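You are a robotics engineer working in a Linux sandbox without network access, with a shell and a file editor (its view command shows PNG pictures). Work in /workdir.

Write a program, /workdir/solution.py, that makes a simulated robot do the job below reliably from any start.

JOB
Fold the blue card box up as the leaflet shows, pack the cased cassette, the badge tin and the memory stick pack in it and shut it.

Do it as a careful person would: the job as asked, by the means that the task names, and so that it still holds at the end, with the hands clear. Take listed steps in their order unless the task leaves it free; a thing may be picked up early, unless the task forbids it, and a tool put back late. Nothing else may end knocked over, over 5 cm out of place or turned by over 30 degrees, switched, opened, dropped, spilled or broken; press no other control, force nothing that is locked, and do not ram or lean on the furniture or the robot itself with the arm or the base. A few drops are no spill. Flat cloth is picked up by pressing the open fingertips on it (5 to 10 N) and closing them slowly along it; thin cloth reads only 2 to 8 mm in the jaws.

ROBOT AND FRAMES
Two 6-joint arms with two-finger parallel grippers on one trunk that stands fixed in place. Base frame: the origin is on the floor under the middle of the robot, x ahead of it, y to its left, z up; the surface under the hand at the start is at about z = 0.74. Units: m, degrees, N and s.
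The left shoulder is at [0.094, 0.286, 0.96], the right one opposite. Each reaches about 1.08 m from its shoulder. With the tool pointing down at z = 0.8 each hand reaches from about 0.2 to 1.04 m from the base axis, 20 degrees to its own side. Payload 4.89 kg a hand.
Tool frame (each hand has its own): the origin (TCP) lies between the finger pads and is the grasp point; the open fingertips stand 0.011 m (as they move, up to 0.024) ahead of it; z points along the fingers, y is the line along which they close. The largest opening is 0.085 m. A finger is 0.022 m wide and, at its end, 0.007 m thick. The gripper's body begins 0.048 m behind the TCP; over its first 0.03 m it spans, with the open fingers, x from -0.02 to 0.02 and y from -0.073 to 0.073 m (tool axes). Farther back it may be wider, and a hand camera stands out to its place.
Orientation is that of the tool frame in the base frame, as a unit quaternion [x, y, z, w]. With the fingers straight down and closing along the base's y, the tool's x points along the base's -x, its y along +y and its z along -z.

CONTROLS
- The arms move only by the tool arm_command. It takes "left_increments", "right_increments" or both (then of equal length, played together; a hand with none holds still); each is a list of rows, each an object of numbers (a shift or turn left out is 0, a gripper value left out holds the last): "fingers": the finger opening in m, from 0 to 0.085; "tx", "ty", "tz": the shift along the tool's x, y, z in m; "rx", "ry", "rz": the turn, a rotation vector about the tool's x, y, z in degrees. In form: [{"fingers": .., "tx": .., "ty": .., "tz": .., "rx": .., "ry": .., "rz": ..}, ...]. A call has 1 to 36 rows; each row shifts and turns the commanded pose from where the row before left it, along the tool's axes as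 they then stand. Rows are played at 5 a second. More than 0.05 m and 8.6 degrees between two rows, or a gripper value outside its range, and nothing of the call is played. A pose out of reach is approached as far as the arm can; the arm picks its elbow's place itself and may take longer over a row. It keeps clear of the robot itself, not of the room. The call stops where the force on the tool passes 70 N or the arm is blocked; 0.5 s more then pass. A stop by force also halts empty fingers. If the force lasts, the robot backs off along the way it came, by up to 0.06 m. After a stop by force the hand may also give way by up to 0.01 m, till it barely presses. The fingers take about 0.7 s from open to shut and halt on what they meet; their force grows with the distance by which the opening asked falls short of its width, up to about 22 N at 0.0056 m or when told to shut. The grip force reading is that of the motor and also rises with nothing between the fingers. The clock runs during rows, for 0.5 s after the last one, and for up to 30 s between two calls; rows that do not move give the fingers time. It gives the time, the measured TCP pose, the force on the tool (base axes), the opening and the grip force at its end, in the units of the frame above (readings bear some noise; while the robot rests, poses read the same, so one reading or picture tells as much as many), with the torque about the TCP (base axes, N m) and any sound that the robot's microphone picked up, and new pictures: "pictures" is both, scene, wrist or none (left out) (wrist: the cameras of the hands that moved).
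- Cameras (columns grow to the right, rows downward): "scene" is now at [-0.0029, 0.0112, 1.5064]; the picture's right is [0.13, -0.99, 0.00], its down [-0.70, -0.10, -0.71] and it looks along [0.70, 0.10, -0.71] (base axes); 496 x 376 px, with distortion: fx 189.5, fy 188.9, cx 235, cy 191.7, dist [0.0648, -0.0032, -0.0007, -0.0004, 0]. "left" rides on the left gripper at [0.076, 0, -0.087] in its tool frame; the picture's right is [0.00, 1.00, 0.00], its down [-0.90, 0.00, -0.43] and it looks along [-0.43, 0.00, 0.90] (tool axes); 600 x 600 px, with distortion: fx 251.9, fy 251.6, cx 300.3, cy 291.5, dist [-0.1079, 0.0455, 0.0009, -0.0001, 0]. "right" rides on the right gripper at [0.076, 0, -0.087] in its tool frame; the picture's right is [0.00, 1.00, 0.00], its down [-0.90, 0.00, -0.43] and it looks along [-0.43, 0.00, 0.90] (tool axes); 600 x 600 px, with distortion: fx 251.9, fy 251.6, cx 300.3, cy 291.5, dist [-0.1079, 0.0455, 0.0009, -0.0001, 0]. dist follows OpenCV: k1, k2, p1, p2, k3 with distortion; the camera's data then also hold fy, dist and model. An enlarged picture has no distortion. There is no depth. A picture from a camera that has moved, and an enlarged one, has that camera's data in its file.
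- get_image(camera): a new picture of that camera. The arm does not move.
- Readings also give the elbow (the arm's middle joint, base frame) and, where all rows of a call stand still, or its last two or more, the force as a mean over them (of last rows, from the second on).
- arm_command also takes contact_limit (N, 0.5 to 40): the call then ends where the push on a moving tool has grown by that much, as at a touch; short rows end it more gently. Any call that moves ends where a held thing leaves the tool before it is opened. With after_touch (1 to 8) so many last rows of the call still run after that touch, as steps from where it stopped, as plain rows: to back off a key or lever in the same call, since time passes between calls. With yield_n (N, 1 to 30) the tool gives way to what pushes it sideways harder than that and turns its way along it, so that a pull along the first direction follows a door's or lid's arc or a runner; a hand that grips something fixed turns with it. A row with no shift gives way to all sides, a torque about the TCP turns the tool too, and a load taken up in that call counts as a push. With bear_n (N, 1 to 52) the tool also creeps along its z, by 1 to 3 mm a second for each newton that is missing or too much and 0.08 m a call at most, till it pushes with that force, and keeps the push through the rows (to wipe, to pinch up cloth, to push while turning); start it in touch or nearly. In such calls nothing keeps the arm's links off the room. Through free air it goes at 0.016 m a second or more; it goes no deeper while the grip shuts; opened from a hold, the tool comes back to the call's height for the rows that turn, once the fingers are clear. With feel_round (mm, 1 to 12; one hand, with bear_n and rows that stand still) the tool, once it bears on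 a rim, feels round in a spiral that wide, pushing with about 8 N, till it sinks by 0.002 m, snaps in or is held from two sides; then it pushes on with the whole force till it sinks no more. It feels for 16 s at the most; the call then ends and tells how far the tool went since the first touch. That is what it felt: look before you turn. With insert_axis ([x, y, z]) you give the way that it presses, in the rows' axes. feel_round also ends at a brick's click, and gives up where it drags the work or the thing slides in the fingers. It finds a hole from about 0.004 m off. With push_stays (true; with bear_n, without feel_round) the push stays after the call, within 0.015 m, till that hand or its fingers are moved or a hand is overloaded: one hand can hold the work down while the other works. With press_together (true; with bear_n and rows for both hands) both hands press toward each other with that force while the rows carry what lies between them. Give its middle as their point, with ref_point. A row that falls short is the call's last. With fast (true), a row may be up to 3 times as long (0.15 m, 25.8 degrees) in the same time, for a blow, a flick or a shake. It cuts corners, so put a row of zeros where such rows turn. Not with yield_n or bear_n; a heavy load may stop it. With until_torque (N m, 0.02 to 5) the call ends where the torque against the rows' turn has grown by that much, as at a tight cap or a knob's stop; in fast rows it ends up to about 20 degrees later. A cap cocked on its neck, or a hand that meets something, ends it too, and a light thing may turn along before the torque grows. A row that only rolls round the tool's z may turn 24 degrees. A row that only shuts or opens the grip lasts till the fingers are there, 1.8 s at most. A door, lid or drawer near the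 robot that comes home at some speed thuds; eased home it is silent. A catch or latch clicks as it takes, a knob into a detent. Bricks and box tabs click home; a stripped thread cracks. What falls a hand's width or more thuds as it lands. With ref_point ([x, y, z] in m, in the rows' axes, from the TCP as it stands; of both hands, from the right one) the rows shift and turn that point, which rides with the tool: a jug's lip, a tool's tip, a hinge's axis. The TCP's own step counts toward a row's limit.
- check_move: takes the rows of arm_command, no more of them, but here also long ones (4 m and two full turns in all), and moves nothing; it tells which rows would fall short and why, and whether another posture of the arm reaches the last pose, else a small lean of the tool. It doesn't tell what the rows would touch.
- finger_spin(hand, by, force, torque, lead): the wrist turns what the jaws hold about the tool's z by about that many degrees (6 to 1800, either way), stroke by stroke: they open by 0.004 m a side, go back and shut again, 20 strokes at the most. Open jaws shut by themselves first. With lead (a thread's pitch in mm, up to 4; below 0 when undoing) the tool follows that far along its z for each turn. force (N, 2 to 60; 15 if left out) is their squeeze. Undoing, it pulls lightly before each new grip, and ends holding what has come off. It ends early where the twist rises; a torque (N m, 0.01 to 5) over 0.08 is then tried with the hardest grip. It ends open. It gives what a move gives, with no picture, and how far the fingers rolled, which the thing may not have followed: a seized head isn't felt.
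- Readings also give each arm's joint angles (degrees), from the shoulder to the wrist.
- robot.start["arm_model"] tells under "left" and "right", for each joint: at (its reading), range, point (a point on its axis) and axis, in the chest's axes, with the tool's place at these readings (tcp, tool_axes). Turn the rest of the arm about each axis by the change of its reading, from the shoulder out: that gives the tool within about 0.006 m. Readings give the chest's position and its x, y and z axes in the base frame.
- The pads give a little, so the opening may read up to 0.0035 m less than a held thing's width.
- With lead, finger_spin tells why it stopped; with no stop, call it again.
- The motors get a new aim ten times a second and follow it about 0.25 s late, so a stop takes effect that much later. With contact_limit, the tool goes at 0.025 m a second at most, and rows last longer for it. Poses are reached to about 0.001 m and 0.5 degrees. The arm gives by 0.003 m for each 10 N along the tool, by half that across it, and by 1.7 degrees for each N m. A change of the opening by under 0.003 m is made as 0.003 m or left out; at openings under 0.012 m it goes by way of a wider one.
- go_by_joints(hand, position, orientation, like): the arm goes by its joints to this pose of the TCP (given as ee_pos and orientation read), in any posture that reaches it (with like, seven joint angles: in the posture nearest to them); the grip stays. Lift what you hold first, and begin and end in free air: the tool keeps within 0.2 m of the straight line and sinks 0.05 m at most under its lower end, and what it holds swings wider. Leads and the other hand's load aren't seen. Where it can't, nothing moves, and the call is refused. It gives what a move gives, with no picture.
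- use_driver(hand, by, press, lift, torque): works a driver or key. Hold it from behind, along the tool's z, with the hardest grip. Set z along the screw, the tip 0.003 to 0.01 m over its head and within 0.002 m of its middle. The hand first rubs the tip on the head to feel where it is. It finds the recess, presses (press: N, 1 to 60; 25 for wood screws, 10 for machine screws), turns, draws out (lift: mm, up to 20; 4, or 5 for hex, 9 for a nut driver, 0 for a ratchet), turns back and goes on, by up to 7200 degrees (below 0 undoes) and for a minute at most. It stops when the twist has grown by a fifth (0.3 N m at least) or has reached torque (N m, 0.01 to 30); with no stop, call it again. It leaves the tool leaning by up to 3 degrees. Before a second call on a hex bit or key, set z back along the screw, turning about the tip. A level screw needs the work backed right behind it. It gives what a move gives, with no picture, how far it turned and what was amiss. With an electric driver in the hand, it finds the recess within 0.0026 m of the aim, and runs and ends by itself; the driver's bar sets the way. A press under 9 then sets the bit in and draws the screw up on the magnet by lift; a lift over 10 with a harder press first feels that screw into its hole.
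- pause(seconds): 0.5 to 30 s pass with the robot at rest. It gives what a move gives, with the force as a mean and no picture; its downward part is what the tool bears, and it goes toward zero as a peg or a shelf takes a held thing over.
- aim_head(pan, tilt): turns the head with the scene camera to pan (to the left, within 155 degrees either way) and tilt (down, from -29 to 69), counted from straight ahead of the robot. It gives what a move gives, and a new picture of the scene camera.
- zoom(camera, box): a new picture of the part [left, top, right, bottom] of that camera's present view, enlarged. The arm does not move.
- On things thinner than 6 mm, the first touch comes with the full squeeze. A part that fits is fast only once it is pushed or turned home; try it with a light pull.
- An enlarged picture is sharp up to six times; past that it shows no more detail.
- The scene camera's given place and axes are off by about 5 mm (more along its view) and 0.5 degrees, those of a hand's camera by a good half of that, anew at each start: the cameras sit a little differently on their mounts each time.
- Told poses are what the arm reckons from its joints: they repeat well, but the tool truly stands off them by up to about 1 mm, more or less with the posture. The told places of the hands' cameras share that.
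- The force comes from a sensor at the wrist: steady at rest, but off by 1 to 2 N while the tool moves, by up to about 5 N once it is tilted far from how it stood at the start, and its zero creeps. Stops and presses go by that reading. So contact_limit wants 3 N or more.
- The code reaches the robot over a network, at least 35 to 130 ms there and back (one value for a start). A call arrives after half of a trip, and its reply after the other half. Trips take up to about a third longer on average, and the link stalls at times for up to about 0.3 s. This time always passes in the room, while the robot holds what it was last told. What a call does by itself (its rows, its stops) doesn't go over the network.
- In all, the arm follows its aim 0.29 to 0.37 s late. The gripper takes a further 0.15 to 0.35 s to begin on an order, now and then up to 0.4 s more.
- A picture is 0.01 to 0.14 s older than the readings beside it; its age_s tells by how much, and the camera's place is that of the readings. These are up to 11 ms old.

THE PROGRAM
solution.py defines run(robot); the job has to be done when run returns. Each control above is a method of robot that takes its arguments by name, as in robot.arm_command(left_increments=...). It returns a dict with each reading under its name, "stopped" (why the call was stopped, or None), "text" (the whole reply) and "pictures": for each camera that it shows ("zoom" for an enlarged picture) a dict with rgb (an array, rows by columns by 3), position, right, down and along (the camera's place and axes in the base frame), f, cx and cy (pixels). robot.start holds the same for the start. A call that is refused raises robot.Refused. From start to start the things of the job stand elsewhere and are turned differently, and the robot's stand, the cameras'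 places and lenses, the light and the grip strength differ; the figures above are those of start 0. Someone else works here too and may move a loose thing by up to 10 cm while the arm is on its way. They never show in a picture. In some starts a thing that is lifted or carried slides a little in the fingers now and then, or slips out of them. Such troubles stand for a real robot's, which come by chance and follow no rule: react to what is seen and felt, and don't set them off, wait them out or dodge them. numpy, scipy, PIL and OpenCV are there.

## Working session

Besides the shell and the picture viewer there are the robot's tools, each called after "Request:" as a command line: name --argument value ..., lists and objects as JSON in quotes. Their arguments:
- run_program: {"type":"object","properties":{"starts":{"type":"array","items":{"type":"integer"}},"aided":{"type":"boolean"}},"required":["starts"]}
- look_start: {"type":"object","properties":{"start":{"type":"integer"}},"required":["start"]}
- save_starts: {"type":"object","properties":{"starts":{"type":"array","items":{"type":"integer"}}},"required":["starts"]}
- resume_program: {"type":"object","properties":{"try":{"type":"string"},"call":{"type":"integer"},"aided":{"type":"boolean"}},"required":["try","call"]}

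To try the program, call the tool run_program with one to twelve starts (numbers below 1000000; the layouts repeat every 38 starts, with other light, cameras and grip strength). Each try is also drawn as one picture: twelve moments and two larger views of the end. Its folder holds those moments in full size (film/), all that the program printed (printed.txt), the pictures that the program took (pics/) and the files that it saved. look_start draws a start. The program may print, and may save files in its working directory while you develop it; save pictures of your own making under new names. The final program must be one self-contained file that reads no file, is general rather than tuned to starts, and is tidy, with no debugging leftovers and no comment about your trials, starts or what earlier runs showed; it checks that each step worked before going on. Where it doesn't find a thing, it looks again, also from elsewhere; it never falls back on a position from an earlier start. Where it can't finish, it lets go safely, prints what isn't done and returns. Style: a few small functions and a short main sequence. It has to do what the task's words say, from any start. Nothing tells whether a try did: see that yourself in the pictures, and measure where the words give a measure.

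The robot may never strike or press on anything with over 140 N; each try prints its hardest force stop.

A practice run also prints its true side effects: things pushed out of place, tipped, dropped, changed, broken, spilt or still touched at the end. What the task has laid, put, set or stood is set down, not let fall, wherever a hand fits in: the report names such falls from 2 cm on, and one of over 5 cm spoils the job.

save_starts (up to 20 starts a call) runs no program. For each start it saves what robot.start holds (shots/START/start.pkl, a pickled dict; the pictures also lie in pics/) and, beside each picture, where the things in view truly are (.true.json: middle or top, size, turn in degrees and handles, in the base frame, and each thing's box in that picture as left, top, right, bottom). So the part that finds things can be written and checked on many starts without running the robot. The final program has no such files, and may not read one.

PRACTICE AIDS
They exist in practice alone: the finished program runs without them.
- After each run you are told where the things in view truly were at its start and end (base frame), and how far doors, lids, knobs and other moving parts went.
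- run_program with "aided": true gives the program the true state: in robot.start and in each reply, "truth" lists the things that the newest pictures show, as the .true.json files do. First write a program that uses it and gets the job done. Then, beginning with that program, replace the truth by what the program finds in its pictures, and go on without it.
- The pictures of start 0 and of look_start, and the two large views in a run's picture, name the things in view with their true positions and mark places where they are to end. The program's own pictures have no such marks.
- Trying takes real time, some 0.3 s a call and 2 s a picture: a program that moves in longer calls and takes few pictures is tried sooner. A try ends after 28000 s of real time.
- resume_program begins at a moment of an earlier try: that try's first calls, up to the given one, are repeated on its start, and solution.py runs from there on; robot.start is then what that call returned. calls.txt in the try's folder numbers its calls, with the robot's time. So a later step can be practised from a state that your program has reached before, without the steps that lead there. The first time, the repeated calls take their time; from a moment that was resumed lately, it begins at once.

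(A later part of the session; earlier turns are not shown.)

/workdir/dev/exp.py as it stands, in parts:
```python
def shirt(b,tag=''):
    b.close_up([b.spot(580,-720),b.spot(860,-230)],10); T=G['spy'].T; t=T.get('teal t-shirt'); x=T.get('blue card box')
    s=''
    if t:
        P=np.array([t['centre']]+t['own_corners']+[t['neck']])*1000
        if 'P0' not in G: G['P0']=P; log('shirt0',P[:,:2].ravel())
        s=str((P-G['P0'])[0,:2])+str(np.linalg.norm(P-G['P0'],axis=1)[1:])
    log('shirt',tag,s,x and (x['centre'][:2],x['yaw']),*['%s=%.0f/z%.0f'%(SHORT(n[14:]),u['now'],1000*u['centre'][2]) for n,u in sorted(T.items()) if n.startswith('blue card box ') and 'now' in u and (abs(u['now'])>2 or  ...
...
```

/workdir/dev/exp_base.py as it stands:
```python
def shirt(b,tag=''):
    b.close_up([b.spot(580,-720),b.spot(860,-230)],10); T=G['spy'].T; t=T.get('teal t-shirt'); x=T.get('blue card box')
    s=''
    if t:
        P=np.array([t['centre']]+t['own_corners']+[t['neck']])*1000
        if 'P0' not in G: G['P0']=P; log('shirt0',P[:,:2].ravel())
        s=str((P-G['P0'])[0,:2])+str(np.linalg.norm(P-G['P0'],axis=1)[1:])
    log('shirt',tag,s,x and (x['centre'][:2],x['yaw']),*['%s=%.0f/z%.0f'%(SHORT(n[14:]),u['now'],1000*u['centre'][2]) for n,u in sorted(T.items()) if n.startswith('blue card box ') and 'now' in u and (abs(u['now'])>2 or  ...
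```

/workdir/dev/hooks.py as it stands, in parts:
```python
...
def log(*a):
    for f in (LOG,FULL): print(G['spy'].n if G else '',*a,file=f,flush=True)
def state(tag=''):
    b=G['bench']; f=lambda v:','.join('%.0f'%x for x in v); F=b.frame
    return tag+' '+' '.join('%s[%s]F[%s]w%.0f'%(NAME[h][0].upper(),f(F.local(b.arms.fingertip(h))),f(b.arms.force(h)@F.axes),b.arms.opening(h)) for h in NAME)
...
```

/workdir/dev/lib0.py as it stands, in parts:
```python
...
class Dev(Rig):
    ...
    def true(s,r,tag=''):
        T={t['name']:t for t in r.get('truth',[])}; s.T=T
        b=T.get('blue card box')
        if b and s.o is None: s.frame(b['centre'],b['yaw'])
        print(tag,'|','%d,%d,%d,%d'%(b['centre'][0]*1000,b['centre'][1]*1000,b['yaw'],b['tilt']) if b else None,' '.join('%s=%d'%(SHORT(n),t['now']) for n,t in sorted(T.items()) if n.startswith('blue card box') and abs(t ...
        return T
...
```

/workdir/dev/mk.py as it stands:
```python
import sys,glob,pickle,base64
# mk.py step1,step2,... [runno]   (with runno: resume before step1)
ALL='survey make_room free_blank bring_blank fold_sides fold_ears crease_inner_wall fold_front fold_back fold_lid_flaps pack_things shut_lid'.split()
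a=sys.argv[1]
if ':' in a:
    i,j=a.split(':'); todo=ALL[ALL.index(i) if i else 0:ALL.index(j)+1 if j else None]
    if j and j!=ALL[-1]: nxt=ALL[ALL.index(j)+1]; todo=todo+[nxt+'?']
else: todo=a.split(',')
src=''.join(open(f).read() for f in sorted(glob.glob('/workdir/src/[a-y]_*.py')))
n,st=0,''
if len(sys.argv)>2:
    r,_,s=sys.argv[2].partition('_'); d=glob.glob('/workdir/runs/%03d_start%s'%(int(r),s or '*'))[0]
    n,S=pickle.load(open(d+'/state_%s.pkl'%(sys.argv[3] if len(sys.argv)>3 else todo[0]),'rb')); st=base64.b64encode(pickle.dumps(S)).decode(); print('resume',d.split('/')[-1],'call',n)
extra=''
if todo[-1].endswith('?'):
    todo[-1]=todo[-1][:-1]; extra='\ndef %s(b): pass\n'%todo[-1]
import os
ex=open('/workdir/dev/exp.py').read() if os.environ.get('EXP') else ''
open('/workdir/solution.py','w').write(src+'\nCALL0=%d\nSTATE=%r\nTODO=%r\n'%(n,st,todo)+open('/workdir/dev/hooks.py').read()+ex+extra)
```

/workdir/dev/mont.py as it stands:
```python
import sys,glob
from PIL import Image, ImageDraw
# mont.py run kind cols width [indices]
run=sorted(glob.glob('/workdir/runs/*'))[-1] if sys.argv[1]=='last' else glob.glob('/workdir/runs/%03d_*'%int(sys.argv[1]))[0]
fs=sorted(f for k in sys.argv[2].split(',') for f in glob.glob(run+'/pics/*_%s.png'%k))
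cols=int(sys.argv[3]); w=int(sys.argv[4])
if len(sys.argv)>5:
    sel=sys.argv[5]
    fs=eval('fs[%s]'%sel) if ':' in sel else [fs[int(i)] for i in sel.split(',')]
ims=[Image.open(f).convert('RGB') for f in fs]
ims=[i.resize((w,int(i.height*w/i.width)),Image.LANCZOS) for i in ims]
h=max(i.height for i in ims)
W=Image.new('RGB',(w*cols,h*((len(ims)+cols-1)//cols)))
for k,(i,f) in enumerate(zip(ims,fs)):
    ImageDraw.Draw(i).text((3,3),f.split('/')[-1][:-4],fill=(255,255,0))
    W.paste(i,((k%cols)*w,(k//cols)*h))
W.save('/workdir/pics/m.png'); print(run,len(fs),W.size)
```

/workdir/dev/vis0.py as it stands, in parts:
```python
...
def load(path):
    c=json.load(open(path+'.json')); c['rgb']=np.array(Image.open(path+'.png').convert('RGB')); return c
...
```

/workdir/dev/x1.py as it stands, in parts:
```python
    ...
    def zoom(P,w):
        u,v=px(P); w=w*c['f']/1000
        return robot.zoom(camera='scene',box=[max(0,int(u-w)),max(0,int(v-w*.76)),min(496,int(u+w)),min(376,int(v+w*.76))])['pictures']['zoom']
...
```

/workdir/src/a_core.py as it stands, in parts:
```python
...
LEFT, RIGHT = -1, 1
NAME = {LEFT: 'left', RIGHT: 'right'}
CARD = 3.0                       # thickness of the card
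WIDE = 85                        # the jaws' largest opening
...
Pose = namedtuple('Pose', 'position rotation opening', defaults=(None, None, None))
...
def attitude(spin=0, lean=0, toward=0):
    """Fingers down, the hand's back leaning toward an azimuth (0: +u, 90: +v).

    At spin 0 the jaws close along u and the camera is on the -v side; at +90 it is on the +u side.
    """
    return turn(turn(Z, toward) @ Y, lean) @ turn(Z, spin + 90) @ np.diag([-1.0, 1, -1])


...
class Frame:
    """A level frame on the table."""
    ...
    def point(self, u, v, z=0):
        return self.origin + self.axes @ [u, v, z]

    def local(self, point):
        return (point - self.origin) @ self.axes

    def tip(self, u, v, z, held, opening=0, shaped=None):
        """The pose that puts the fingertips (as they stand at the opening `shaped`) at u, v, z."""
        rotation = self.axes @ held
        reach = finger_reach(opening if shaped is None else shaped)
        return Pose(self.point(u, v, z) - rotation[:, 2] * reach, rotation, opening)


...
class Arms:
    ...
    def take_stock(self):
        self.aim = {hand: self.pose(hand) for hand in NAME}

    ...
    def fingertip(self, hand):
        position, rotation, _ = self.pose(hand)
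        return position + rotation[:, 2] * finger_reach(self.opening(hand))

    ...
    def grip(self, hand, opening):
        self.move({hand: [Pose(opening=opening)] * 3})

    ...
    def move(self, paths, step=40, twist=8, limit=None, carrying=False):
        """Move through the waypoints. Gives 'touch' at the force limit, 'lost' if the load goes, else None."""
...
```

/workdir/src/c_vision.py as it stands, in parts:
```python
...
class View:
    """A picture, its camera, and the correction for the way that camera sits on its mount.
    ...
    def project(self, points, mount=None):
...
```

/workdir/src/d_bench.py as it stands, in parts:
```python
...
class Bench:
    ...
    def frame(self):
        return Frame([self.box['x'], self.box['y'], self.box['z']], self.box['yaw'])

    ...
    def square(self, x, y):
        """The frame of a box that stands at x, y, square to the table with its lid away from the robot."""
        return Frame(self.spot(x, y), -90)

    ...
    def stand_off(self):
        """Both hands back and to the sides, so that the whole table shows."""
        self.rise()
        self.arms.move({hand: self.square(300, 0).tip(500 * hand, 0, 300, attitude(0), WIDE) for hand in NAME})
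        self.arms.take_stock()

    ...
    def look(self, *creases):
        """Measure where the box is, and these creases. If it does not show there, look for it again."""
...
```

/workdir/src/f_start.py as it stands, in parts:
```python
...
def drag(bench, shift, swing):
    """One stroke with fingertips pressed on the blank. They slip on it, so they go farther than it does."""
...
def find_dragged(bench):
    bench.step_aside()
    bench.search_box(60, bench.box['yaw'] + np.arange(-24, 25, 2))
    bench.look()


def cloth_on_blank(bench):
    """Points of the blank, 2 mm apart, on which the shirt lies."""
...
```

```bash
cd /workdir; cat src/h_front.py; python3 - <<'E'
import json
T=json.load(open('shots/13/pics/000_scene.true.json'))
T=T if isinstance(T,list) else T.get('things',T)
for t in T:
    if 'lid' in t['name'] or 'back wall' in t['name']: print({k:v for k,v in t.items() if k not in('box',)})
E
```

```text
FRONT_BACK = 105                 # the base's middle behind the table's edge while the front is folded
FRONT, INNER = -76.5, -128.3     # v of the front wall's crease, and of the inner wall's while that lies flat


def poking(frame, u, v, z, lean):
    """The shut left fingers leaning toward the robot, with the far corner of their tip at u, v, z."""
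    return frame.tip(u, v - 6.5 * cos(lean), z - 6.5 * sin(lean), attitude(-90, lean, 270))


def under_panel(frame, u, crease, radius, angle, lean, beyond=0):
    """The left fingers on the outside of a panel that juts over the table's edge, their tip `beyond` that point."""
    return poking(frame, u, crease - radius * cos(angle) - 1.5 * sin(angle) + beyond * sin(lean),
                  1.5 + radius * sin(angle) - 1.5 * cos(angle) - beyond * cos(lean), lean)


def holding_floor(frame, hand, v):
    """Shut fingers on the tray's floor, leaning out of the other hand's way."""
    return frame.tip(15 * hand, v, 7, attitude(90 * hand, 22, 90 - 30 * hand))


def crease_inner_wall(bench):
    """crease the inner wall so that it will roll in"""
    arms = bench.arms

    def stroke(over, wait):
        frame, early = bench.frame, bench.box['inner wall'] < 35
        over = min(over, 94 if early else 165)
        hold = frame.tip(40, -116, CARD, attitude(180)) if early else holding_floor(frame, RIGHT, -20)

        def on_face(angle):
            return under_panel(frame, -40, INNER, np.interp(angle, [80, 105, 150], [33, 27, 30]), angle,
                               20 if early else 15)

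        arms.move({LEFT: poking(frame, -40, -195, 110, 35), RIGHT: raised(hold, 90)})
        arms.move({LEFT: [poking(frame, -40, v, -35, 35) for v in (-195, -158)]})
        arms.press(RIGHT, hold, 35)
        arms.move({LEFT: [under_panel(frame, -40, INNER, 46, a, 35 - a / 4, 26 - a / 5) for a in range(0, 61, 10)]
                   + [on_face(a) for a in np.linspace(70, over, 10)]}, step=5)
        arms.wait(wait)
        arms.move({LEFT: [on_face(a) for a in np.linspace(over, 70, 6)] + [poking(frame, -40, -185, 30, 20)]})
        arms.move({RIGHT: raised(hold, 6)}, step=5)

    slide(bench, bench.edge + SIDES_BACK, working_y(bench))
    bend(bench, 'inner wall', 38, 94, 3, stroke)
    bend(bench, 'inner wall', 76, 160, 6, stroke)


def raise_front(bench):
    """The stroke that lifts the front wall from under its overhang."""
    arms = bench.arms

    def stroke(over, wait):
        frame, over = bench.frame, min(over, 95)
        hold = holding_floor(frame, RIGHT, 55)
        arms.move({LEFT: poking(frame, 0, -170, 110, 35), RIGHT: raised(hold, 85)})
        arms.move({LEFT: [poking(frame, 0, -170, 10, 35), poking(frame, 0, -140, -13, 35)]})
        arms.press(RIGHT, hold, 35)
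        arms.move({LEFT: [under_panel(frame, 0, FRONT, 52, a, 35 - a / 5, 18) for a in range(0, 61, 10)]
                   + [under_panel(frame, 0, FRONT, 35, a, 20) for a in np.linspace(70, over, 4)]}, step=5)
        arms.wait(wait)
        arms.move({LEFT: [under_panel(frame, 0, FRONT, 35, a, 20) for a in (80, 65, 50, 40)]
                   + [poking(frame, 0, -140, 30, 20)]})
        arms.move({RIGHT: raised(hold, 6)}, step=5)
    return stroke


def roll_in(bench, hand):
    """One hand stands the front wall up and pinches the inner wall down; the other presses the tabs home."""
    arms, frame = bench.arms, bench.frame

    def jaws(v, z, opening, lean):
        return frame.tip(15 * hand, v + opening / 2 * cos(lean), z + opening / 2 * sin(lean),
                         attitude(90 * hand, lean, 270), opening)

    def on_inner_wall(slope):
        lean = np.interp(slope, [20, 75], [25, 0])
        v = np.interp(slope, [50, 90], [-75, -70.5]) + 37 * cos(slope) + 1.5 * sin(slope)
        z = np.interp(slope, [50, 90], [52.5, 49]) - 37 * sin(slope) + 1.5 * cos(slope)
        opening = (v + 77.5) / cos(lean)
        return jaws(-77.5, z - opening * sin(lean), opening, lean)

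    hold = holding_floor(frame, -hand, 55)
    ridge = frame.tip(-65 * hand, -73, 55, attitude(-90 * hand, 30, 90 + 90 * hand))
    arms.move({hand: jaws(-125, 90, 80, 25), -hand: raised(hold, 85)})
    arms.press(-hand, hold, 35)
    arms.move({hand: jaws(-120, 25, 80, 25)}, step=20)
    arms.move({hand: [jaws(-100, 25, 80, 25), jaws(-77.5, 36, 70, 25)]}, step=5)
    arms.move({hand: [jaws(-77.5, 38, 55, 25), jaws(-77.5, 38, 44, 25)]
               + [on_inner_wall(slope) for slope in range(0, 81, 5) for _ in range(2)]
               + [on_inner_wall(90)._replace(opening=0)] * 4}, step=3, twist=3)
    arms.move({-hand: raised(hold, 25)}, step=10)
    arms.move({-hand: [frame.tip(-60 * hand, 40, 90, attitude(-90 * hand, 30, 90 + 90 * hand)), raised(ridge, 22)]})
    arms.press(-hand, ridge, 45)
    arms.grip(hand, 35)
    arms.lift(hand, frame.origin[2] + 110)
    arms.move({-hand: raised(ridge, 10)}, step=5)


def press_ridge(bench):
    """Press the wall top level above both tabs."""
    for u in (-45, 45):
        ridge = bench.frame.tip(u, -70, RIM + 1, attitude(0))
        bench.arms.move({RIGHT: raised(ridge, 30)})
        bench.arms.press(RIGHT, ridge, 52)
        bench.arms.move({RIGHT: raised(ridge, 15)}, step=5)


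def fold_front(bench):
    """fold the front wall up and roll it over until its tabs click home"""
    slide(bench, bench.edge + FRONT_BACK, working_y(bench))
    bend(bench, 'front wall', 42, 93, 5, raise_front(bench))
    bench.arms.heard = ''
    for hand in (LEFT, RIGHT, LEFT, RIGHT):
        roll_in(bench, hand)
        bench.box.update(dict.fromkeys(carried_by('front wall') + carried_by('left side')
                                       + carried_by('right side'), 90.0))
        bench.look('front wall')
        if bench.box['front wall'] > 80:
            press_ridge(bench)
            if bench.arms.heard.count('click') >= 2:
                return bench.look()
    if bench.box['front wall'] < 80:
        raise Trouble("the inner wall's tabs do not hold")
{'name': 'blue card box right lid wing', 'centre': [0.564, -0.388, 0.743], 'handles': [[0.55, -0.395, 0.744]], 'moves': 'turns', 'axis': [0.2, 0.98, -0.01], 'pivot': [0.581, -0.389, 0.743], 'now': -0.0, 'shut_open': [90.0, 0.0]}
{'name': 'blue card box lid', 'centre': [0.671, -0.407, 0.743], 'moves': 'turns', 'axis': [-0.98, 0.2, 0.0], 'pivot': [0.686, -0.337, 0.742], 'now': 0.3, 'shut_open': [90.0, 0.0]}
{'name': 'blue card box back wall', 'centre': [0.69, -0.315, 0.742], 'moves': 'turns', 'axis': [-0.98, 0.2, 0.0], 'pivot': [0.695, -0.293, 0.742], 'now': 0.4, 'shut_open': [90.0, 0.0]}
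```

```bash
cd /workdir; cp dev/exp_base.py dev/exp.py; cat >> dev/exp.py <<'E'
def safe(f,*a,**k):
    try: return f(*a,**k)
    except Trouble as e: log('TROUBLE',str(e)[:70],state())
def hz(b,hand,p,half):
    b.mounts.setdefault('right',np.zeros(6))
    v=View(b.robot.get_image(camera=NAME[hand])['pictures'][NAME[hand]],NAME[hand],b.mounts)
    c=np.clip(v.project(p),half,600-half)
    b.robot.zoom(camera=NAME[hand],box=[int(x) for x in (*(c-half),*(c+half))])
def exp(bench):
    arms=bench.arms
    bench.look(); bench.stand_off(); shirt(bench)
    cov=cloth_on_blank(bench); m=cov.mean(0); log('edge',bench.edge,'cov',m,bench.frame.local(m))
    arms.move({RIGHT:bench.square(m[0]+10,m[1]).tip(0,0,90,attitude(0),WIDE)}); hz(bench,RIGHT,m,110)
    arms.move({RIGHT:bench.square(bench.edge-10,-430).tip(0,0,200,attitude(0,45,270),WIDE)})
    arms.move({RIGHT:bench.square(bench.edge+20,-430).tip(0,0,105,attitude(0,85,270),WIDE)}); log(state('side'))
    hz(bench,RIGHT,m,80)
    c=bench.square(*m[:2]); held=attitude(0,20,180)
    at=lambda u,z,o=None:c.tip(u,0,z,held,o,0)
    arms.move({LEFT: [at(0,130,55), at(0,55)]})
    arms.move({LEFT: at(0,CARD+1)}, step=5)
    arms.grip(LEFT, 0); log(state('pinched'))
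    for z in (40,80,130):
        arms.move({LEFT: at(-z/6,z)}, step=6); log(state('up')); hz(bench,RIGHT,m+Z*z*0.7,80)
    shirt(bench)
E
EXP=1 python3 dev/mk.py exp 48_47 bring_blank
```

```text
resume 048_start47 call 111
```

Request:
resume_program --try "048_start47" --call 111 --aided true

```text
start 47: the program ran to its end; ended at 250 s after 25 calls; force stops 0; side effects: none; picture: runs/065_start47/film.png
truly, at the start (base frame, m): blue card box middle [0.646, -0.172, 0.742], turned 162.0 degrees; cased cassette middle [0.687, 0.114, 0.775], turned -18.0 degrees; blue card box inside top [0.645, -0.174, 0.744], turned 162.0 degrees; badge tin middle [0.476, 0.132, 0.749], turned -93.0 degrees; memory stick pack middle [0.803, 0.103, 0.748], turned 52.0 degrees; cover nut middle [0.654, 0.39, 0.855], turned -90.0 degrees; head cover middle [0.654, 0.39, 0.827], turned -90.0 degrees; tape echo mix knob middle [0.6, 0.306, 0.778], turned to 135.0 degrees (shut 0.0, open 270.0); tape echo repeat knob middle [0.6, 0.348, 0.778], turned to 135.0 degrees (shut 0.0, open 270.0); tape echo middle [0.689, 0.39, 0.8], turned -90.0 degrees; tape echo time knob middle [0.6, 0.39, 0.778], turned to 135.0 degrees (shut 0.0, open 270.0); blue card box left lid wing middle [0.687, -0.393, 0.743], turned to -0.0 degrees (shut 90.0, open 0.0); teal t-shirt middle [0.674, -0.508, 0.767], its own corners (two of the hem, then the upper outer ends) [[0.62, -0.531, 0.746], [0.646, -0.484, 0.742], [0.684, -0.541, 0.741], [0.672, -0.361, 0.748]], the middle of its top edge [0.715, -0.47, 0.742], 20% lying open; blue card box lid middle [0.585, -0.356, 0.743], turned to -0.0 degrees (shut 90.0, open 0.0); blue card box left back ear middle [0.727, -0.303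, 0.743], turned to -0.0 degrees (shut 90.0, open 0.0); blue card box back wall middle [0.614, -0.266, 0.743], turned to 0.1 degrees (shut 90.0, open 0.0)
truly, at the end (base frame, m): blue card box middle [0.646, -0.172, 0.742], turned 162.0 degrees; cased cassette middle [0.488, 0.382, 0.775], turned 0.0 degrees; blue card box inside top [0.645, -0.174, 0.743], turned 162.0 degrees; badge tin middle [0.488, 0.291, 0.749], turned -101.0 degrees; memory stick pack middle [0.489, 0.201, 0.748], turned 0.0 degrees; blue card box left lid wing middle [0.687, -0.393, 0.743], turned to -0.0 degrees (shut 90.0, open 0.0); blue card box lid middle [0.585, -0.356, 0.743], turned to 0.0 degrees (shut 90.0, open 0.0); blue card box lid flap middle [0.556, -0.441, 0.745], turned to -0.0 degrees (shut 90.0, open 0.0); blue card box back wall middle [0.614, -0.266, 0.742], turned to 0.8 degrees (shut 90.0, open 0.0); blue card box left back ear middle [0.727, -0.303, 0.742], turned to 0.0 degrees (shut 90.0, open 0.0); teal t-shirt middle [0.674, -0.508, 0.767], its own corners (two of the hem, then the upper outer ends) [[0.62, -0.531, 0.746], [0.646, -0.484, 0.742], [0.684, -0.541, 0.741], [0.673, -0.361, 0.748]], the middle of its top edge [0.715, -0.47, 0.742], 20% lying open; blue card box right lid wing middle [0.48, -0.324, 0.743], turned to -0.0 degrees (shut 90.0, open 0.0); blue card box right back ear middle [0.502, -0.228, 0.742], turned to 0.0 degrees (shut 90.0, open 0.0); blue card box left side middle [0.759, -0.21, 0.742], turned to 0.0 degrees (shut 90.0, open 0.0); blue card box right side middle [0.533, -0.135, 0.742], turned to 0.0 degrees (shut 90.0, open 0.0); blue card box front wall middle [0.677, -0.078, 0.742], turned to 0.2 degrees (shut 90.0, open 0.0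)
truly, parts that move: tape echo mix knob turns from 0 (shut) to 270 (open) degrees: 135 at the start, 135 to 135 on the way, 135 at the end; tape echo repeat knob turns from 0 (shut) to 270 (open) degrees: 135 at the start, 135 to 135 on the way, 135 at the end; tape echo time knob turns from 0 (shut) to 270 (open) degrees: 135 at the start, 135 to 135 on the way, 135 at the end; blue card box left lid wing turns from 90 (shut) to 0 (open) degrees: -0 at the start, -0 to -0 on the way, -0 at the end; blue card box lid turns from 90 (shut) to 0 (open) degrees: -0 at the start, -0 to -0 on the way, 0 at the end; blue card box left back ear turns from 90 (shut) to 0 (open) degrees: -0 at the start, -0 to -0 on the way, 0 at the end; blue card box back wall turns from 90 (shut) to 0 (open) degrees: 0.1 at the start, 0.1 to 0.8 on the way, 0.8 at the end; blue card box right front ear turns from 90 (shut) to 0 (open) degrees: 0.2 at the start, 0.2 to 0.2 on the way, 0.2 at the end
```

```bash
cd /workdir; cut -c1-200 runs/065_start47/log.txt; python3 dev/mont.py last zoom 3 600 -6:
```

```text
111 == exp t=0
113 look 0.72 645.0,-172.4,-198.4 T(646,-172,162,0)
115 shirt   ([0.646, -0.172], 162.0) lf=-0/z745
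116 edge 419.0 cov [ 653.4 -420.2  739.6] [-86.2 232.5  -0. ]
120   NOTE right hand out of reach, approached as far as the arm can: row 7 (row 7: the arm would meet the robot's body; short by 0.009 m and 1.0 degrees)
121   NOTE right hand out of reach, approached as far as the arm can: row 1 (row 1: the arm would meet the robot's body; short by 0.014 m and 8.0 degrees)
121 side L[540,-529,298]F[0,-0,0]w85 R[105,306,182]F[-0,-1,-0]w85
124   NOTE left hand out of reach, approached as far as the arm can: row 24 (row 24: joint 3 at its end (1 is at the shoulder); short by 0.01 m and 0.0 degrees)
125   NOTE left hand out of reach, approached as far as the arm can: row 5 (row 5: joint 3 at its end (1 is at the shoulder); short by 0.006 m and 0.0 degrees)
126 pinched L[-58,197,115]F[-1,-1,2]w0 R[106,306,182]F[-1,-0,-0]w85
127   NOTE left hand out of reach, approached as far as the arm can: row 3 (row 3: joint 3 at its end (1 is at the shoulder); short by 0.007 m and 0.0 degrees)
127 up L[-60,200,105]F[-0,-1,1]w0 R[106,306,182]F[-0,-0,-0]w85
130   NOTE left hand out of reach, approached as far as the arm can: row 2 (row 2: joint 3 at its end (1 is at the shoulder); short by 0.007 m and 0.0 degrees)
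130 up L[-62,201,101]F[-0,-1,1]w0 R[106,306,182]F[-1,-0,-1]w85
133   NOTE left hand out of reach, approached as far as the arm can: row 1 (row 1: joint 3 at its end (1 is at the shoulder); short by 0.004 m and 0.0 degrees)
133 up L[-62,201,103]F[-0,-1,1]w0 R[106,306,182]F[-0,-0,-0]w85
136 shirt0 [ 674. -508.  620. -531.  646. -484.  684. -541.  673. -361.  715. -470.]
136 shirt  [0. 0.][0. 0. 0. 0. 0.] ([0.646, -0.172], 162.0) lf=-0/z745
136 done t=250
/workdir/runs/065_start47 6 (1800, 1200)
```

View /workdir/pics/m.png

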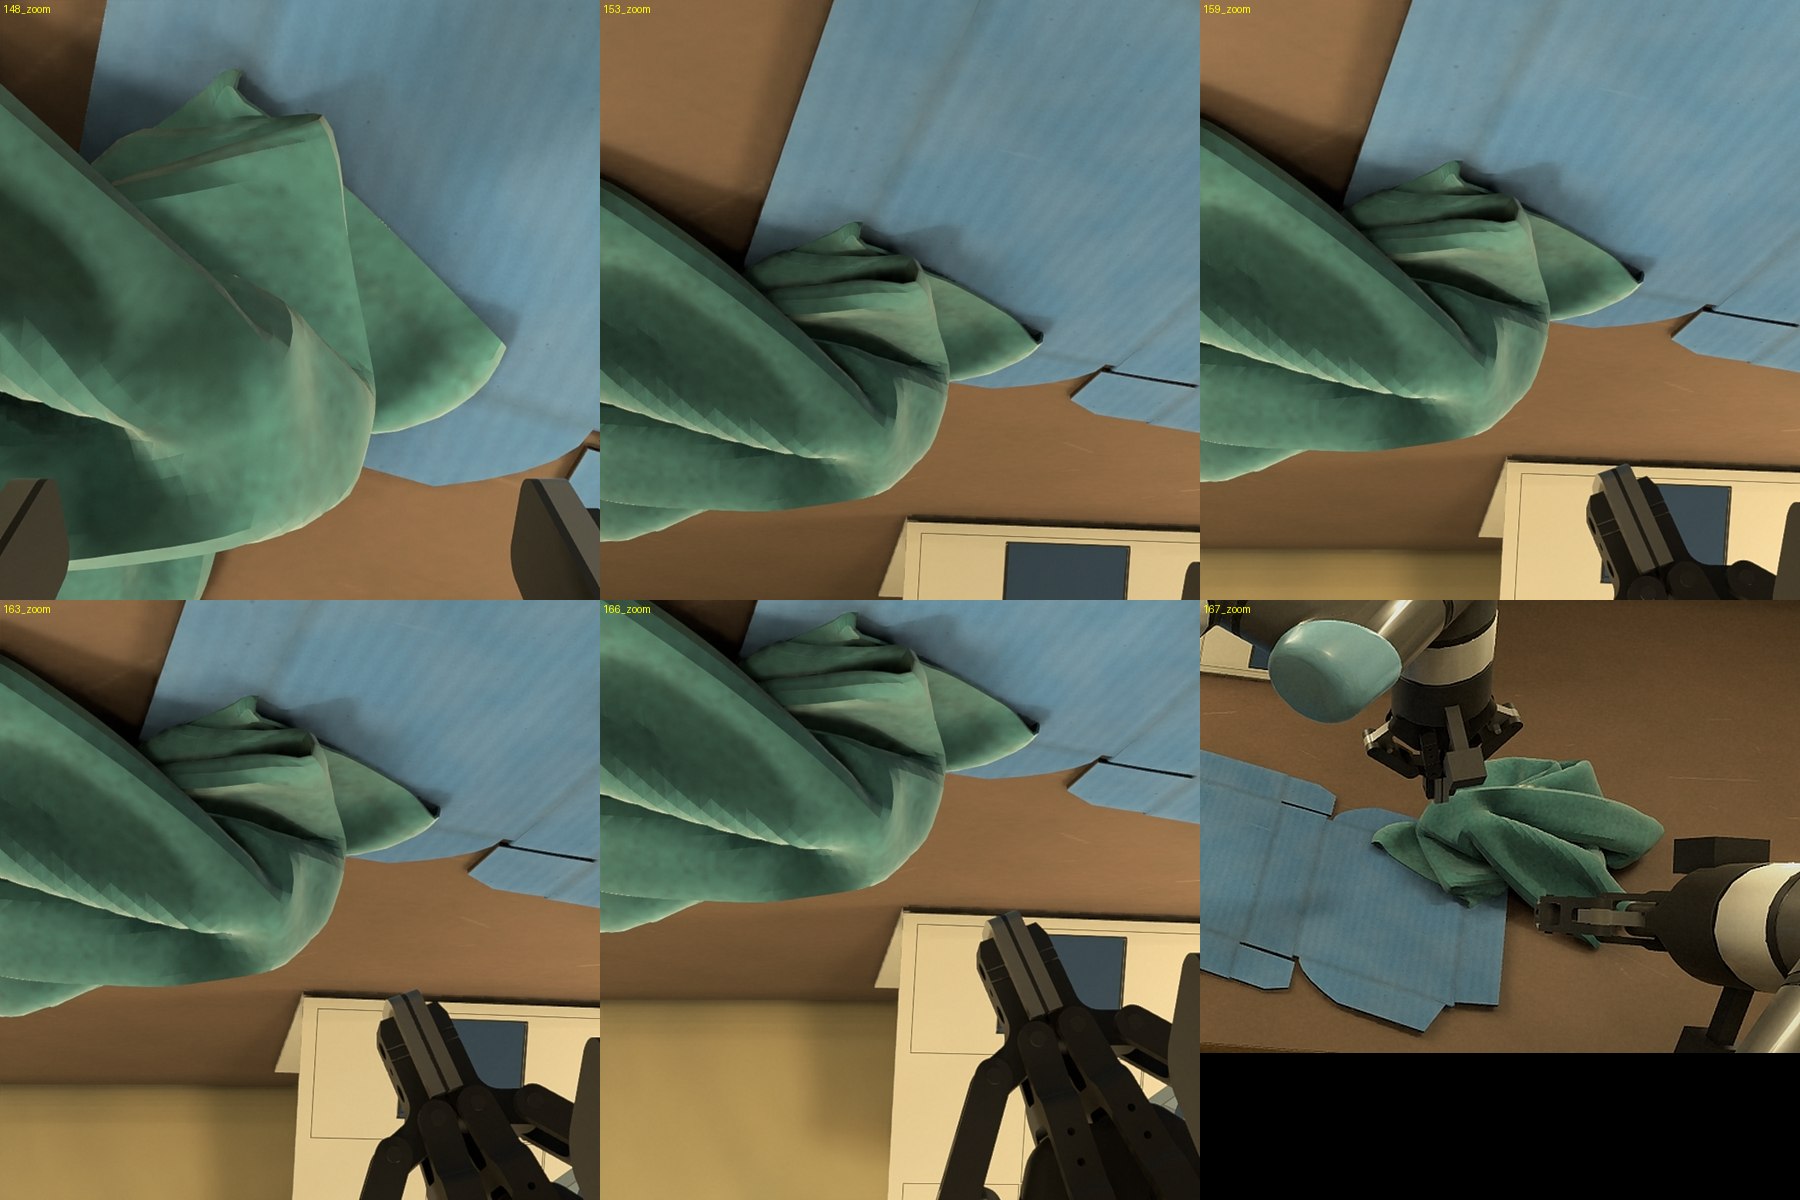

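```bash
cd /workdir; python3 - <<'E'
s=open('dev/exp.py').read()
i=s.index('def exp(bench)')
open('dev/exp_base.py','w').write(s[:i])
open('dev/exp.py','w').write(s[:i]+'''def exp(bench):
    arms=bench.arms
    bench.look(); bench.stand_off(); shirt(bench)
    drag(bench,np.array([-40,130,0.]),0); find_dragged(bench); bench.stand_off(); shirt(bench)
    cov=cloth_on_blank(bench); m=cov.mean(0); log('edge',bench.edge,'cov',m,bench.frame.local(m))
    t=G['spy'].T.get('teal t-shirt')
    c=Frame(bench.frame.point(-72,215),bench.box['yaw']); held=attitude(90,15,270)
    at=lambda v,z,o=None:c.tip(0,v,z,held,o,0)
    arms.move({LEFT: [at(0,130,55), at(0,55)]})
    arms.move({LEFT: at(0,CARD+1)}, step=5)
    arms.grip(LEFT, 0); log(state('pinched'))
    arms.move({RIGHT:bench.square(500,-520).tip(0,0,200,attitude(90,30,0),WIDE)})
    arms.move({RIGHT:bench.square(500,-450).tip(0,0,150,attitude(100,70,-20),WIDE)}); log(state('side'))
    for v,z in ((-10,60),(-40,120),(-90,170)):
        arms.move({LEFT: at(v,z)}, step=6); log(state('up')); hz(bench,RIGHT,arms.fingertip(LEFT)-20*Z,110)
    shirt(bench)
''')
E
EXP=1 python3 dev/mk.py exp 48_47 bring_blank
```

```text
resume 048_start47 call 111
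```

Request:
resume_program --try "048_start47" --call 111 --aided true

```text
start 47: the program ran to its end; ended at 275 s after 31 calls; force stops 0; side effects: merch tee was pushed out of place; merch tee is still touched; picture: runs/066_start47/film.png
truly, at the start (base frame, m): blue card box middle [0.646, -0.172, 0.742], turned 162.0 degrees; cased cassette middle [0.687, 0.114, 0.775], turned -18.0 degrees; blue card box inside top [0.645, -0.174, 0.744], turned 162.0 degrees; badge tin middle [0.476, 0.132, 0.749], turned -93.0 degrees; memory stick pack middle [0.803, 0.103, 0.748], turned 52.0 degrees; cover nut middle [0.654, 0.39, 0.855], turned -90.0 degrees; head cover middle [0.654, 0.39, 0.827], turned -90.0 degrees; tape echo mix knob middle [0.6, 0.306, 0.778], turned to 135.0 degrees (shut 0.0, open 270.0); tape echo repeat knob middle [0.6, 0.348, 0.778], turned to 135.0 degrees (shut 0.0, open 270.0); tape echo middle [0.689, 0.39, 0.8], turned -90.0 degrees; tape echo time knob middle [0.6, 0.39, 0.778], turned to 135.0 degrees (shut 0.0, open 270.0); blue card box left lid wing middle [0.687, -0.393, 0.743], turned to -0.0 degrees (shut 90.0, open 0.0); teal t-shirt middle [0.674, -0.508, 0.767], its own corners (two of the hem, then the upper outer ends) [[0.62, -0.531, 0.746], [0.646, -0.484, 0.742], [0.684, -0.541, 0.741], [0.672, -0.361, 0.748]], the middle of its top edge [0.715, -0.47, 0.742], 20% lying open; blue card box lid middle [0.585, -0.356, 0.743], turned to -0.0 degrees (shut 90.0, open 0.0); blue card box left back ear middle [0.727, -0.303, 0.743], turned to -0.0 degrees (shut 90.0, open 0.0); blue card box back wall middle [0.614, -0.266, 0.743], turned to 0.1 degrees (shut 90.0, open 0.0)
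truly, at the end (base frame, m): blue card box middle [0.595, -0.015, 0.839], turned -174.0 degrees; cased cassette middle [0.488, 0.382, 0.775], turned 0.0 degrees; blue card box inside top [0.594, -0.017, 0.84], turned -174.0 degrees; badge tin middle [0.488, 0.291, 0.749], turned -101.0 degrees; memory stick pack middle [0.489, 0.201, 0.748], turned 0.0 degrees; blue card box left lid wing middle [0.694, -0.202, 0.916], turned to 0.8 degrees (shut 90.0, open 0.0); blue card box left back ear middle [0.69, -0.104, 0.923], turned to 0.4 degrees (shut 90.0, open 0.0); blue card box lid middle [0.616, -0.208, 0.84], turned to -0.5 degrees (shut 90.0, open 0.0); blue card box back wall middle [0.605, -0.114, 0.84], turned to -0.1 degrees (shut 90.0, open 0.0); blue card box lid flap middle [0.625, -0.297, 0.84], turned to -0.1 degrees (shut 90.0, open 0.0); blue card box left side middle [0.68, -0.006, 0.922], turned to 0.5 degrees (shut 90.0, open 0.0); teal t-shirt middle [0.674, -0.412, 0.796], its own corners (two of the hem, then the upper outer ends) [[0.619, -0.474, 0.746], [0.649, -0.437, 0.742], [0.689, -0.5, 0.741], [0.684, -0.194, 0.909]], the middle of its top edge [0.689, -0.355, 0.752], 27% lying open; blue card box right lid wing middle [0.538, -0.219, 0.764], turned to -0.0 degrees (shut 90.0, open 0.0); blue card box right back ear middle [0.52, -0.123, 0.758], turned to 0.5 degrees (shut 90.0, open 0.0); blue card box left front ear middle [0.67, 0.095, 0.921], turned to 0.1 degrees (shut 90.0, open 0.0); blue card box right side middle [0.51, -0.025, 0.757], turned to 0.6 degrees (shut 90.0, open 0.0)
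truly, parts that move: tape echo mix knob turns from 0 (shut) to 270 (open) degrees: 135 at the start, 135 to 135 on the way, 135 at the end; tape echo repeat knob turns from 0 (shut) to 270 (open) degrees: 135 at the start, 135 to 135 on the way, 135 at the end; tape echo time knob turns from 0 (shut) to 270 (open) degrees: 135 at the start, 135 to 135 on the way, 135 at the end; blue card box left lid wing turns from 90 (shut) to 0 (open) degrees: -0 at the start, -0 to 1.3 on the way, 0.8 at the end; blue card box lid turns from 90 (shut) to 0 (open) degrees: -0 at the start, -0.5 to 0.9 on the way, -0.5 at the end; blue card box left back ear turns from 90 (shut) to 0 (open) degrees: -0 at the start, -0 to 0.4 on the way, 0.4 at the end; blue card box back wall turns from 90 (shut) to 0 (open) degrees: 0.1 at the start, -0.1 to 0.9 on the way, -0.1 at the end; blue card box right front ear turns from 90 (shut) to 0 (open) degrees: 0.2 at the start, 0.2 to 0.3 on the way, 0.3 at the end
```

```bash
cd /workdir; cut -c1-200 runs/066_start47/log.txt; python3 dev/mont.py last zoom 2 700 -4:
```

```text
111 == exp t=0
113 look 0.72 644.9,-172.3,-198.4 T(646,-172,162,0)
115 shirt   ([0.646, -0.172], 162.0) lf=-0/z745
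118   STOP stopped in row 5 (left hand): the held thing left the tool; the commanded pose is now the 
124 look 0.73 621.9,-56.2,-192.2 T(622,-56,168,0)
126 shirt   ([0.622, -0.056], 168.0) lf=-0/z745
127 edge 419.0 cov [ 654.8 -312.3  739.6] [-86.2 243.3  -0. ]
130 pinched L[-74,213,5]F[0,-1,8]w2 R[220,502,301]F[-0,-0,-0]w85
132   NOTE right hand out of reach, approached as far as the arm can: row 6 (row 6: joint 6 at its end (1 is at the shoulder); short by 0.007 m and 5.0 degrees)
132 side L[-74,213,5]F[-0,-1,8]w2 R[34,415,154]F[-2,0,0]w85
133 up L[-73,203,58]F[-0,-0,0]w2 R[34,415,154]F[-2,0,-0]w85
136 up L[-73,173,119]F[-1,-0,1]w2 R[34,415,154]F[-2,0,-0]w85
139 up L[-74,123,169]F[-0,0,0]w2 R[34,415,154]F[-2,0,-0]w85
142 shirt0 [ 674. -412.  619. -474.  649. -437.  689. -500.  684. -194.  689. -355.]
142 shirt  [0. 0.][0. 0. 0. 0. 0.] ([0.595, -0.015], -174.0) bw=-0/z840 lbe=0/z922 lfe=0/z921 llw=1/z916 ls=0/z922 lid=-0/z840 lf=-0/z840 rbe=0/z758 rlw=-0/z764 rs=1/z757
142 done t=275
/workdir/runs/066_start47 4 (1400, 1400)
```

View /workdir/pics/m.png

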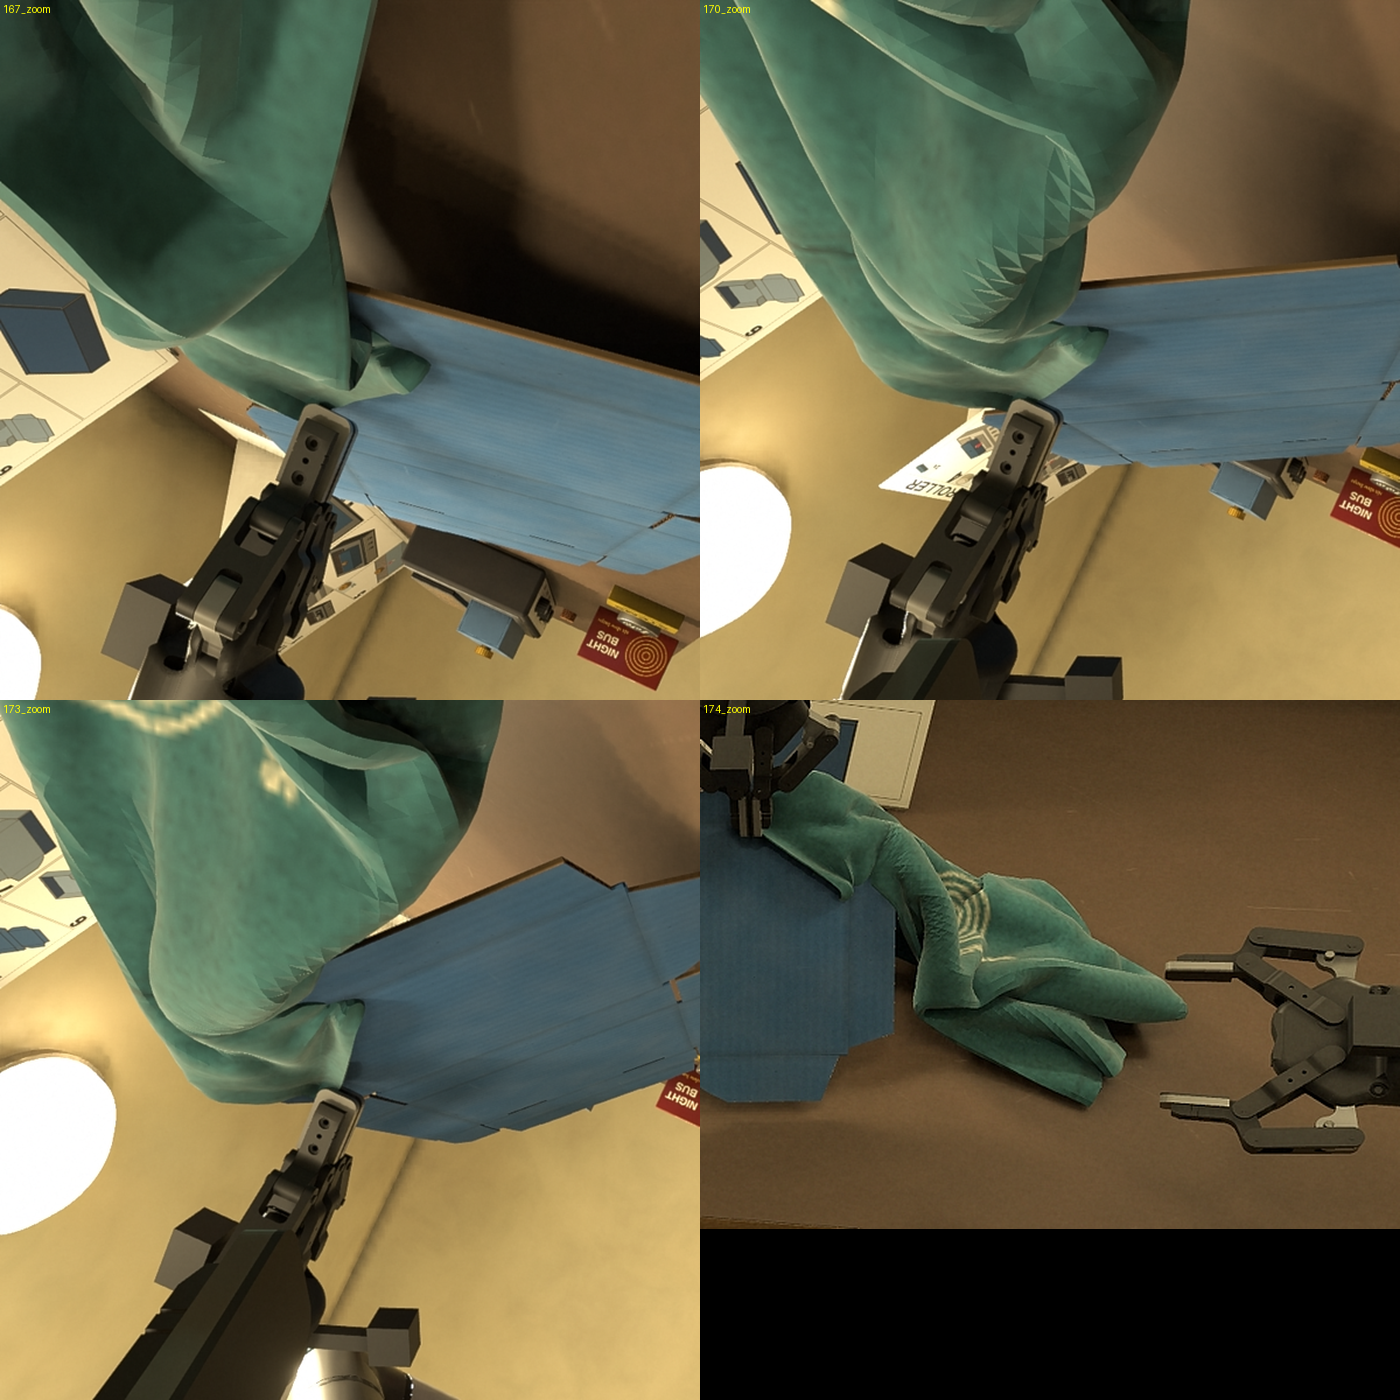

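```bash
cd /workdir; tail -3 runs/066_start47/calls.txt | cut -c1-150; cp dev/exp_base.py dev/exp.py; cat >> dev/exp.py <<'E'
def exp(bench):
    arms=bench.arms; arms.take_stock()
    arms.move({RIGHT:bench.square(560,-450).tip(0,0,260,attitude(90,20,0),WIDE)})
    arms.move({LEFT:Pose(arms.aim[LEFT].position+[-50,0,60])},step=10)
    for x,y,z,l in ((760,-330,150,25),(760,-300,110,45)):
        arms.move({RIGHT:bench.square(x,y).tip(0,0,z,attitude(125,l,35),WIDE)}); log(state('side'))
        hz(bench,RIGHT,arms.fingertip(LEFT)+[0,-30,-30],130)
E
EXP=1 python3 dev/mk.py exp 48_47 bring_blank
```

```text
140 274.7 s get_image
141 274.8 s zoom
142 274.9 s zoom
resume 048_start47 call 111
```

Request:
resume_program --try "066_start47" --call 142

```text
start 47: the program ran to its end; ended at 283 s after 8 calls; force stops 0; side effects: merch tee was pushed out of place; merch tee is still touched; picture: runs/067_start47/film.png
truly, at the start (base frame, m): blue card box middle [0.646, -0.172, 0.742], turned 162.0 degrees; cased cassette middle [0.687, 0.114, 0.775], turned -18.0 degrees; blue card box inside top [0.645, -0.174, 0.744], turned 162.0 degrees; badge tin middle [0.476, 0.132, 0.749], turned -93.0 degrees; memory stick pack middle [0.803, 0.103, 0.748], turned 52.0 degrees; cover nut middle [0.654, 0.39, 0.855], turned -90.0 degrees; head cover middle [0.654, 0.39, 0.827], turned -90.0 degrees; tape echo mix knob middle [0.6, 0.306, 0.778], turned to 135.0 degrees (shut 0.0, open 270.0); tape echo repeat knob middle [0.6, 0.348, 0.778], turned to 135.0 degrees (shut 0.0, open 270.0); tape echo middle [0.689, 0.39, 0.8], turned -90.0 degrees; tape echo time knob middle [0.6, 0.39, 0.778], turned to 135.0 degrees (shut 0.0, open 270.0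); blue card box left lid wing middle [0.687, -0.393, 0.743], turned to -0.0 degrees (shut 90.0, open 0.0); teal t-shirt middle [0.674, -0.508, 0.767], its own corners (two of the hem, then the upper outer ends) [[0.62, -0.531, 0.746], [0.646, -0.484, 0.742], [0.684, -0.541, 0.741], [0.672, -0.361, 0.748]], the middle of its top edge [0.715, -0.47, 0.742], 20% lying open; blue card box lid middle [0.585, -0.356, 0.743], turned to -0.0 degrees (shut 90.0, open 0.0); blue card box left back ear middle [0.727, -0.303, 0.743], turned to -0.0 degrees (shut 90.0, open 0.0); blue card box back wall middle [0.614, -0.266, 0.743], turned to 0.1 degrees (shut 90.0, open 0.0)
truly, at the end (base frame, m): blue card box middle [0.575, -0.018, 0.87], turned -168.0 degrees; cased cassette middle [0.488, 0.382, 0.775], turned 0.0 degrees; blue card box inside top [0.574, -0.02, 0.871], turned -168.0 degrees; badge tin middle [0.488, 0.291, 0.749], turned -101.0 degrees; memory stick pack middle [0.489, 0.201, 0.748], turned 0.0 degrees; blue card box left lid wing middle [0.642, -0.202, 0.979], turned to 0.3 degrees (shut 90.0, open 0.0); blue card box left back ear middle [0.639, -0.104, 0.981], turned to 0.4 degrees (shut 90.0, open 0.0); blue card box lid middle [0.589, -0.21, 0.884], turned to -0.6 degrees (shut 90.0, open 0.0); blue card box back wall middle [0.582, -0.117, 0.878], turned to -0.1 degrees (shut 90.0, open 0.0); teal t-shirt middle [0.652, -0.391, 0.82], its own corners (two of the hem, then the upper outer ends) [[0.611, -0.452, 0.751], [0.641, -0.416, 0.742], [0.691, -0.473, 0.741], [0.634, -0.195, 0.969]], the middle of its top edge [0.693, -0.298, 0.788], 27% lying open; blue card box lid flap middle [0.596, -0.299, 0.891], turned to -0.1 degrees (shut 90.0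, open 0.0); blue card box left side middle [0.633, -0.006, 0.974], turned to 0.5 degrees (shut 90.0, open 0.0); blue card box right lid wing middle [0.536, -0.224, 0.79], turned to -0.0 degrees (shut 90.0, open 0.0); blue card box right back ear middle [0.524, -0.128, 0.775], turned to 0.5 degrees (shut 90.0, open 0.0); box leaflet middle [1.017, -0.209, 0.873], turned -96.0 degrees; blue card box left front ear middle [0.626, 0.095, 0.966], turned to 0.1 degrees (shut 90.0, open 0.0)
truly, parts that move: tape echo mix knob turns from 0 (shut) to 270 (open) degrees: 135 at the start, 135 to 135 on the way, 135 at the end; tape echo repeat knob turns from 0 (shut) to 270 (open) degrees: 135 at the start, 135 to 135 on the way, 135 at the end; tape echo time knob turns from 0 (shut) to 270 (open) degrees: 135 at the start, 135 to 135 on the way, 135 at the end; blue card box left lid wing turns from 90 (shut) to 0 (open) degrees: -0 at the start, -0 to 1.3 on the way, 0.3 at the end; blue card box lid turns from 90 (shut) to 0 (open) degrees: -0 at the start, -0.6 to 0.9 on the way, -0.6 at the end; blue card box left back ear turns from 90 (shut) to 0 (open) degrees: -0 at the start, -0 to 0.4 on the way, 0.4 at the end; blue card box back wall turns from 90 (shut) to 0 (open) degrees: 0.1 at the start, -0.1 to 0.9 on the way, -0.1 at the end; blue card box right front ear turns from 90 (shut) to 0 (open) degrees: 0.2 at the start, 0.2 to 0.3 on the way, 0.3 at the end
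```

```bash
cd /workdir; cut -c1-200 runs/067_start47/log.txt; python3 dev/mont.py last zoom 2 700 -2:
```

```text
111 == exp t=0
114 side L[20,28,229]F[-0,-0,0]w2 R[-158,113,151]F[-1,0,-0]w85
117 side L[20,28,229]F[-1,-0,1]w2 R[-150,85,111]F[-1,1,1]w85
119 done t=283
/workdir/runs/067_start47 2 (1400, 700)
```

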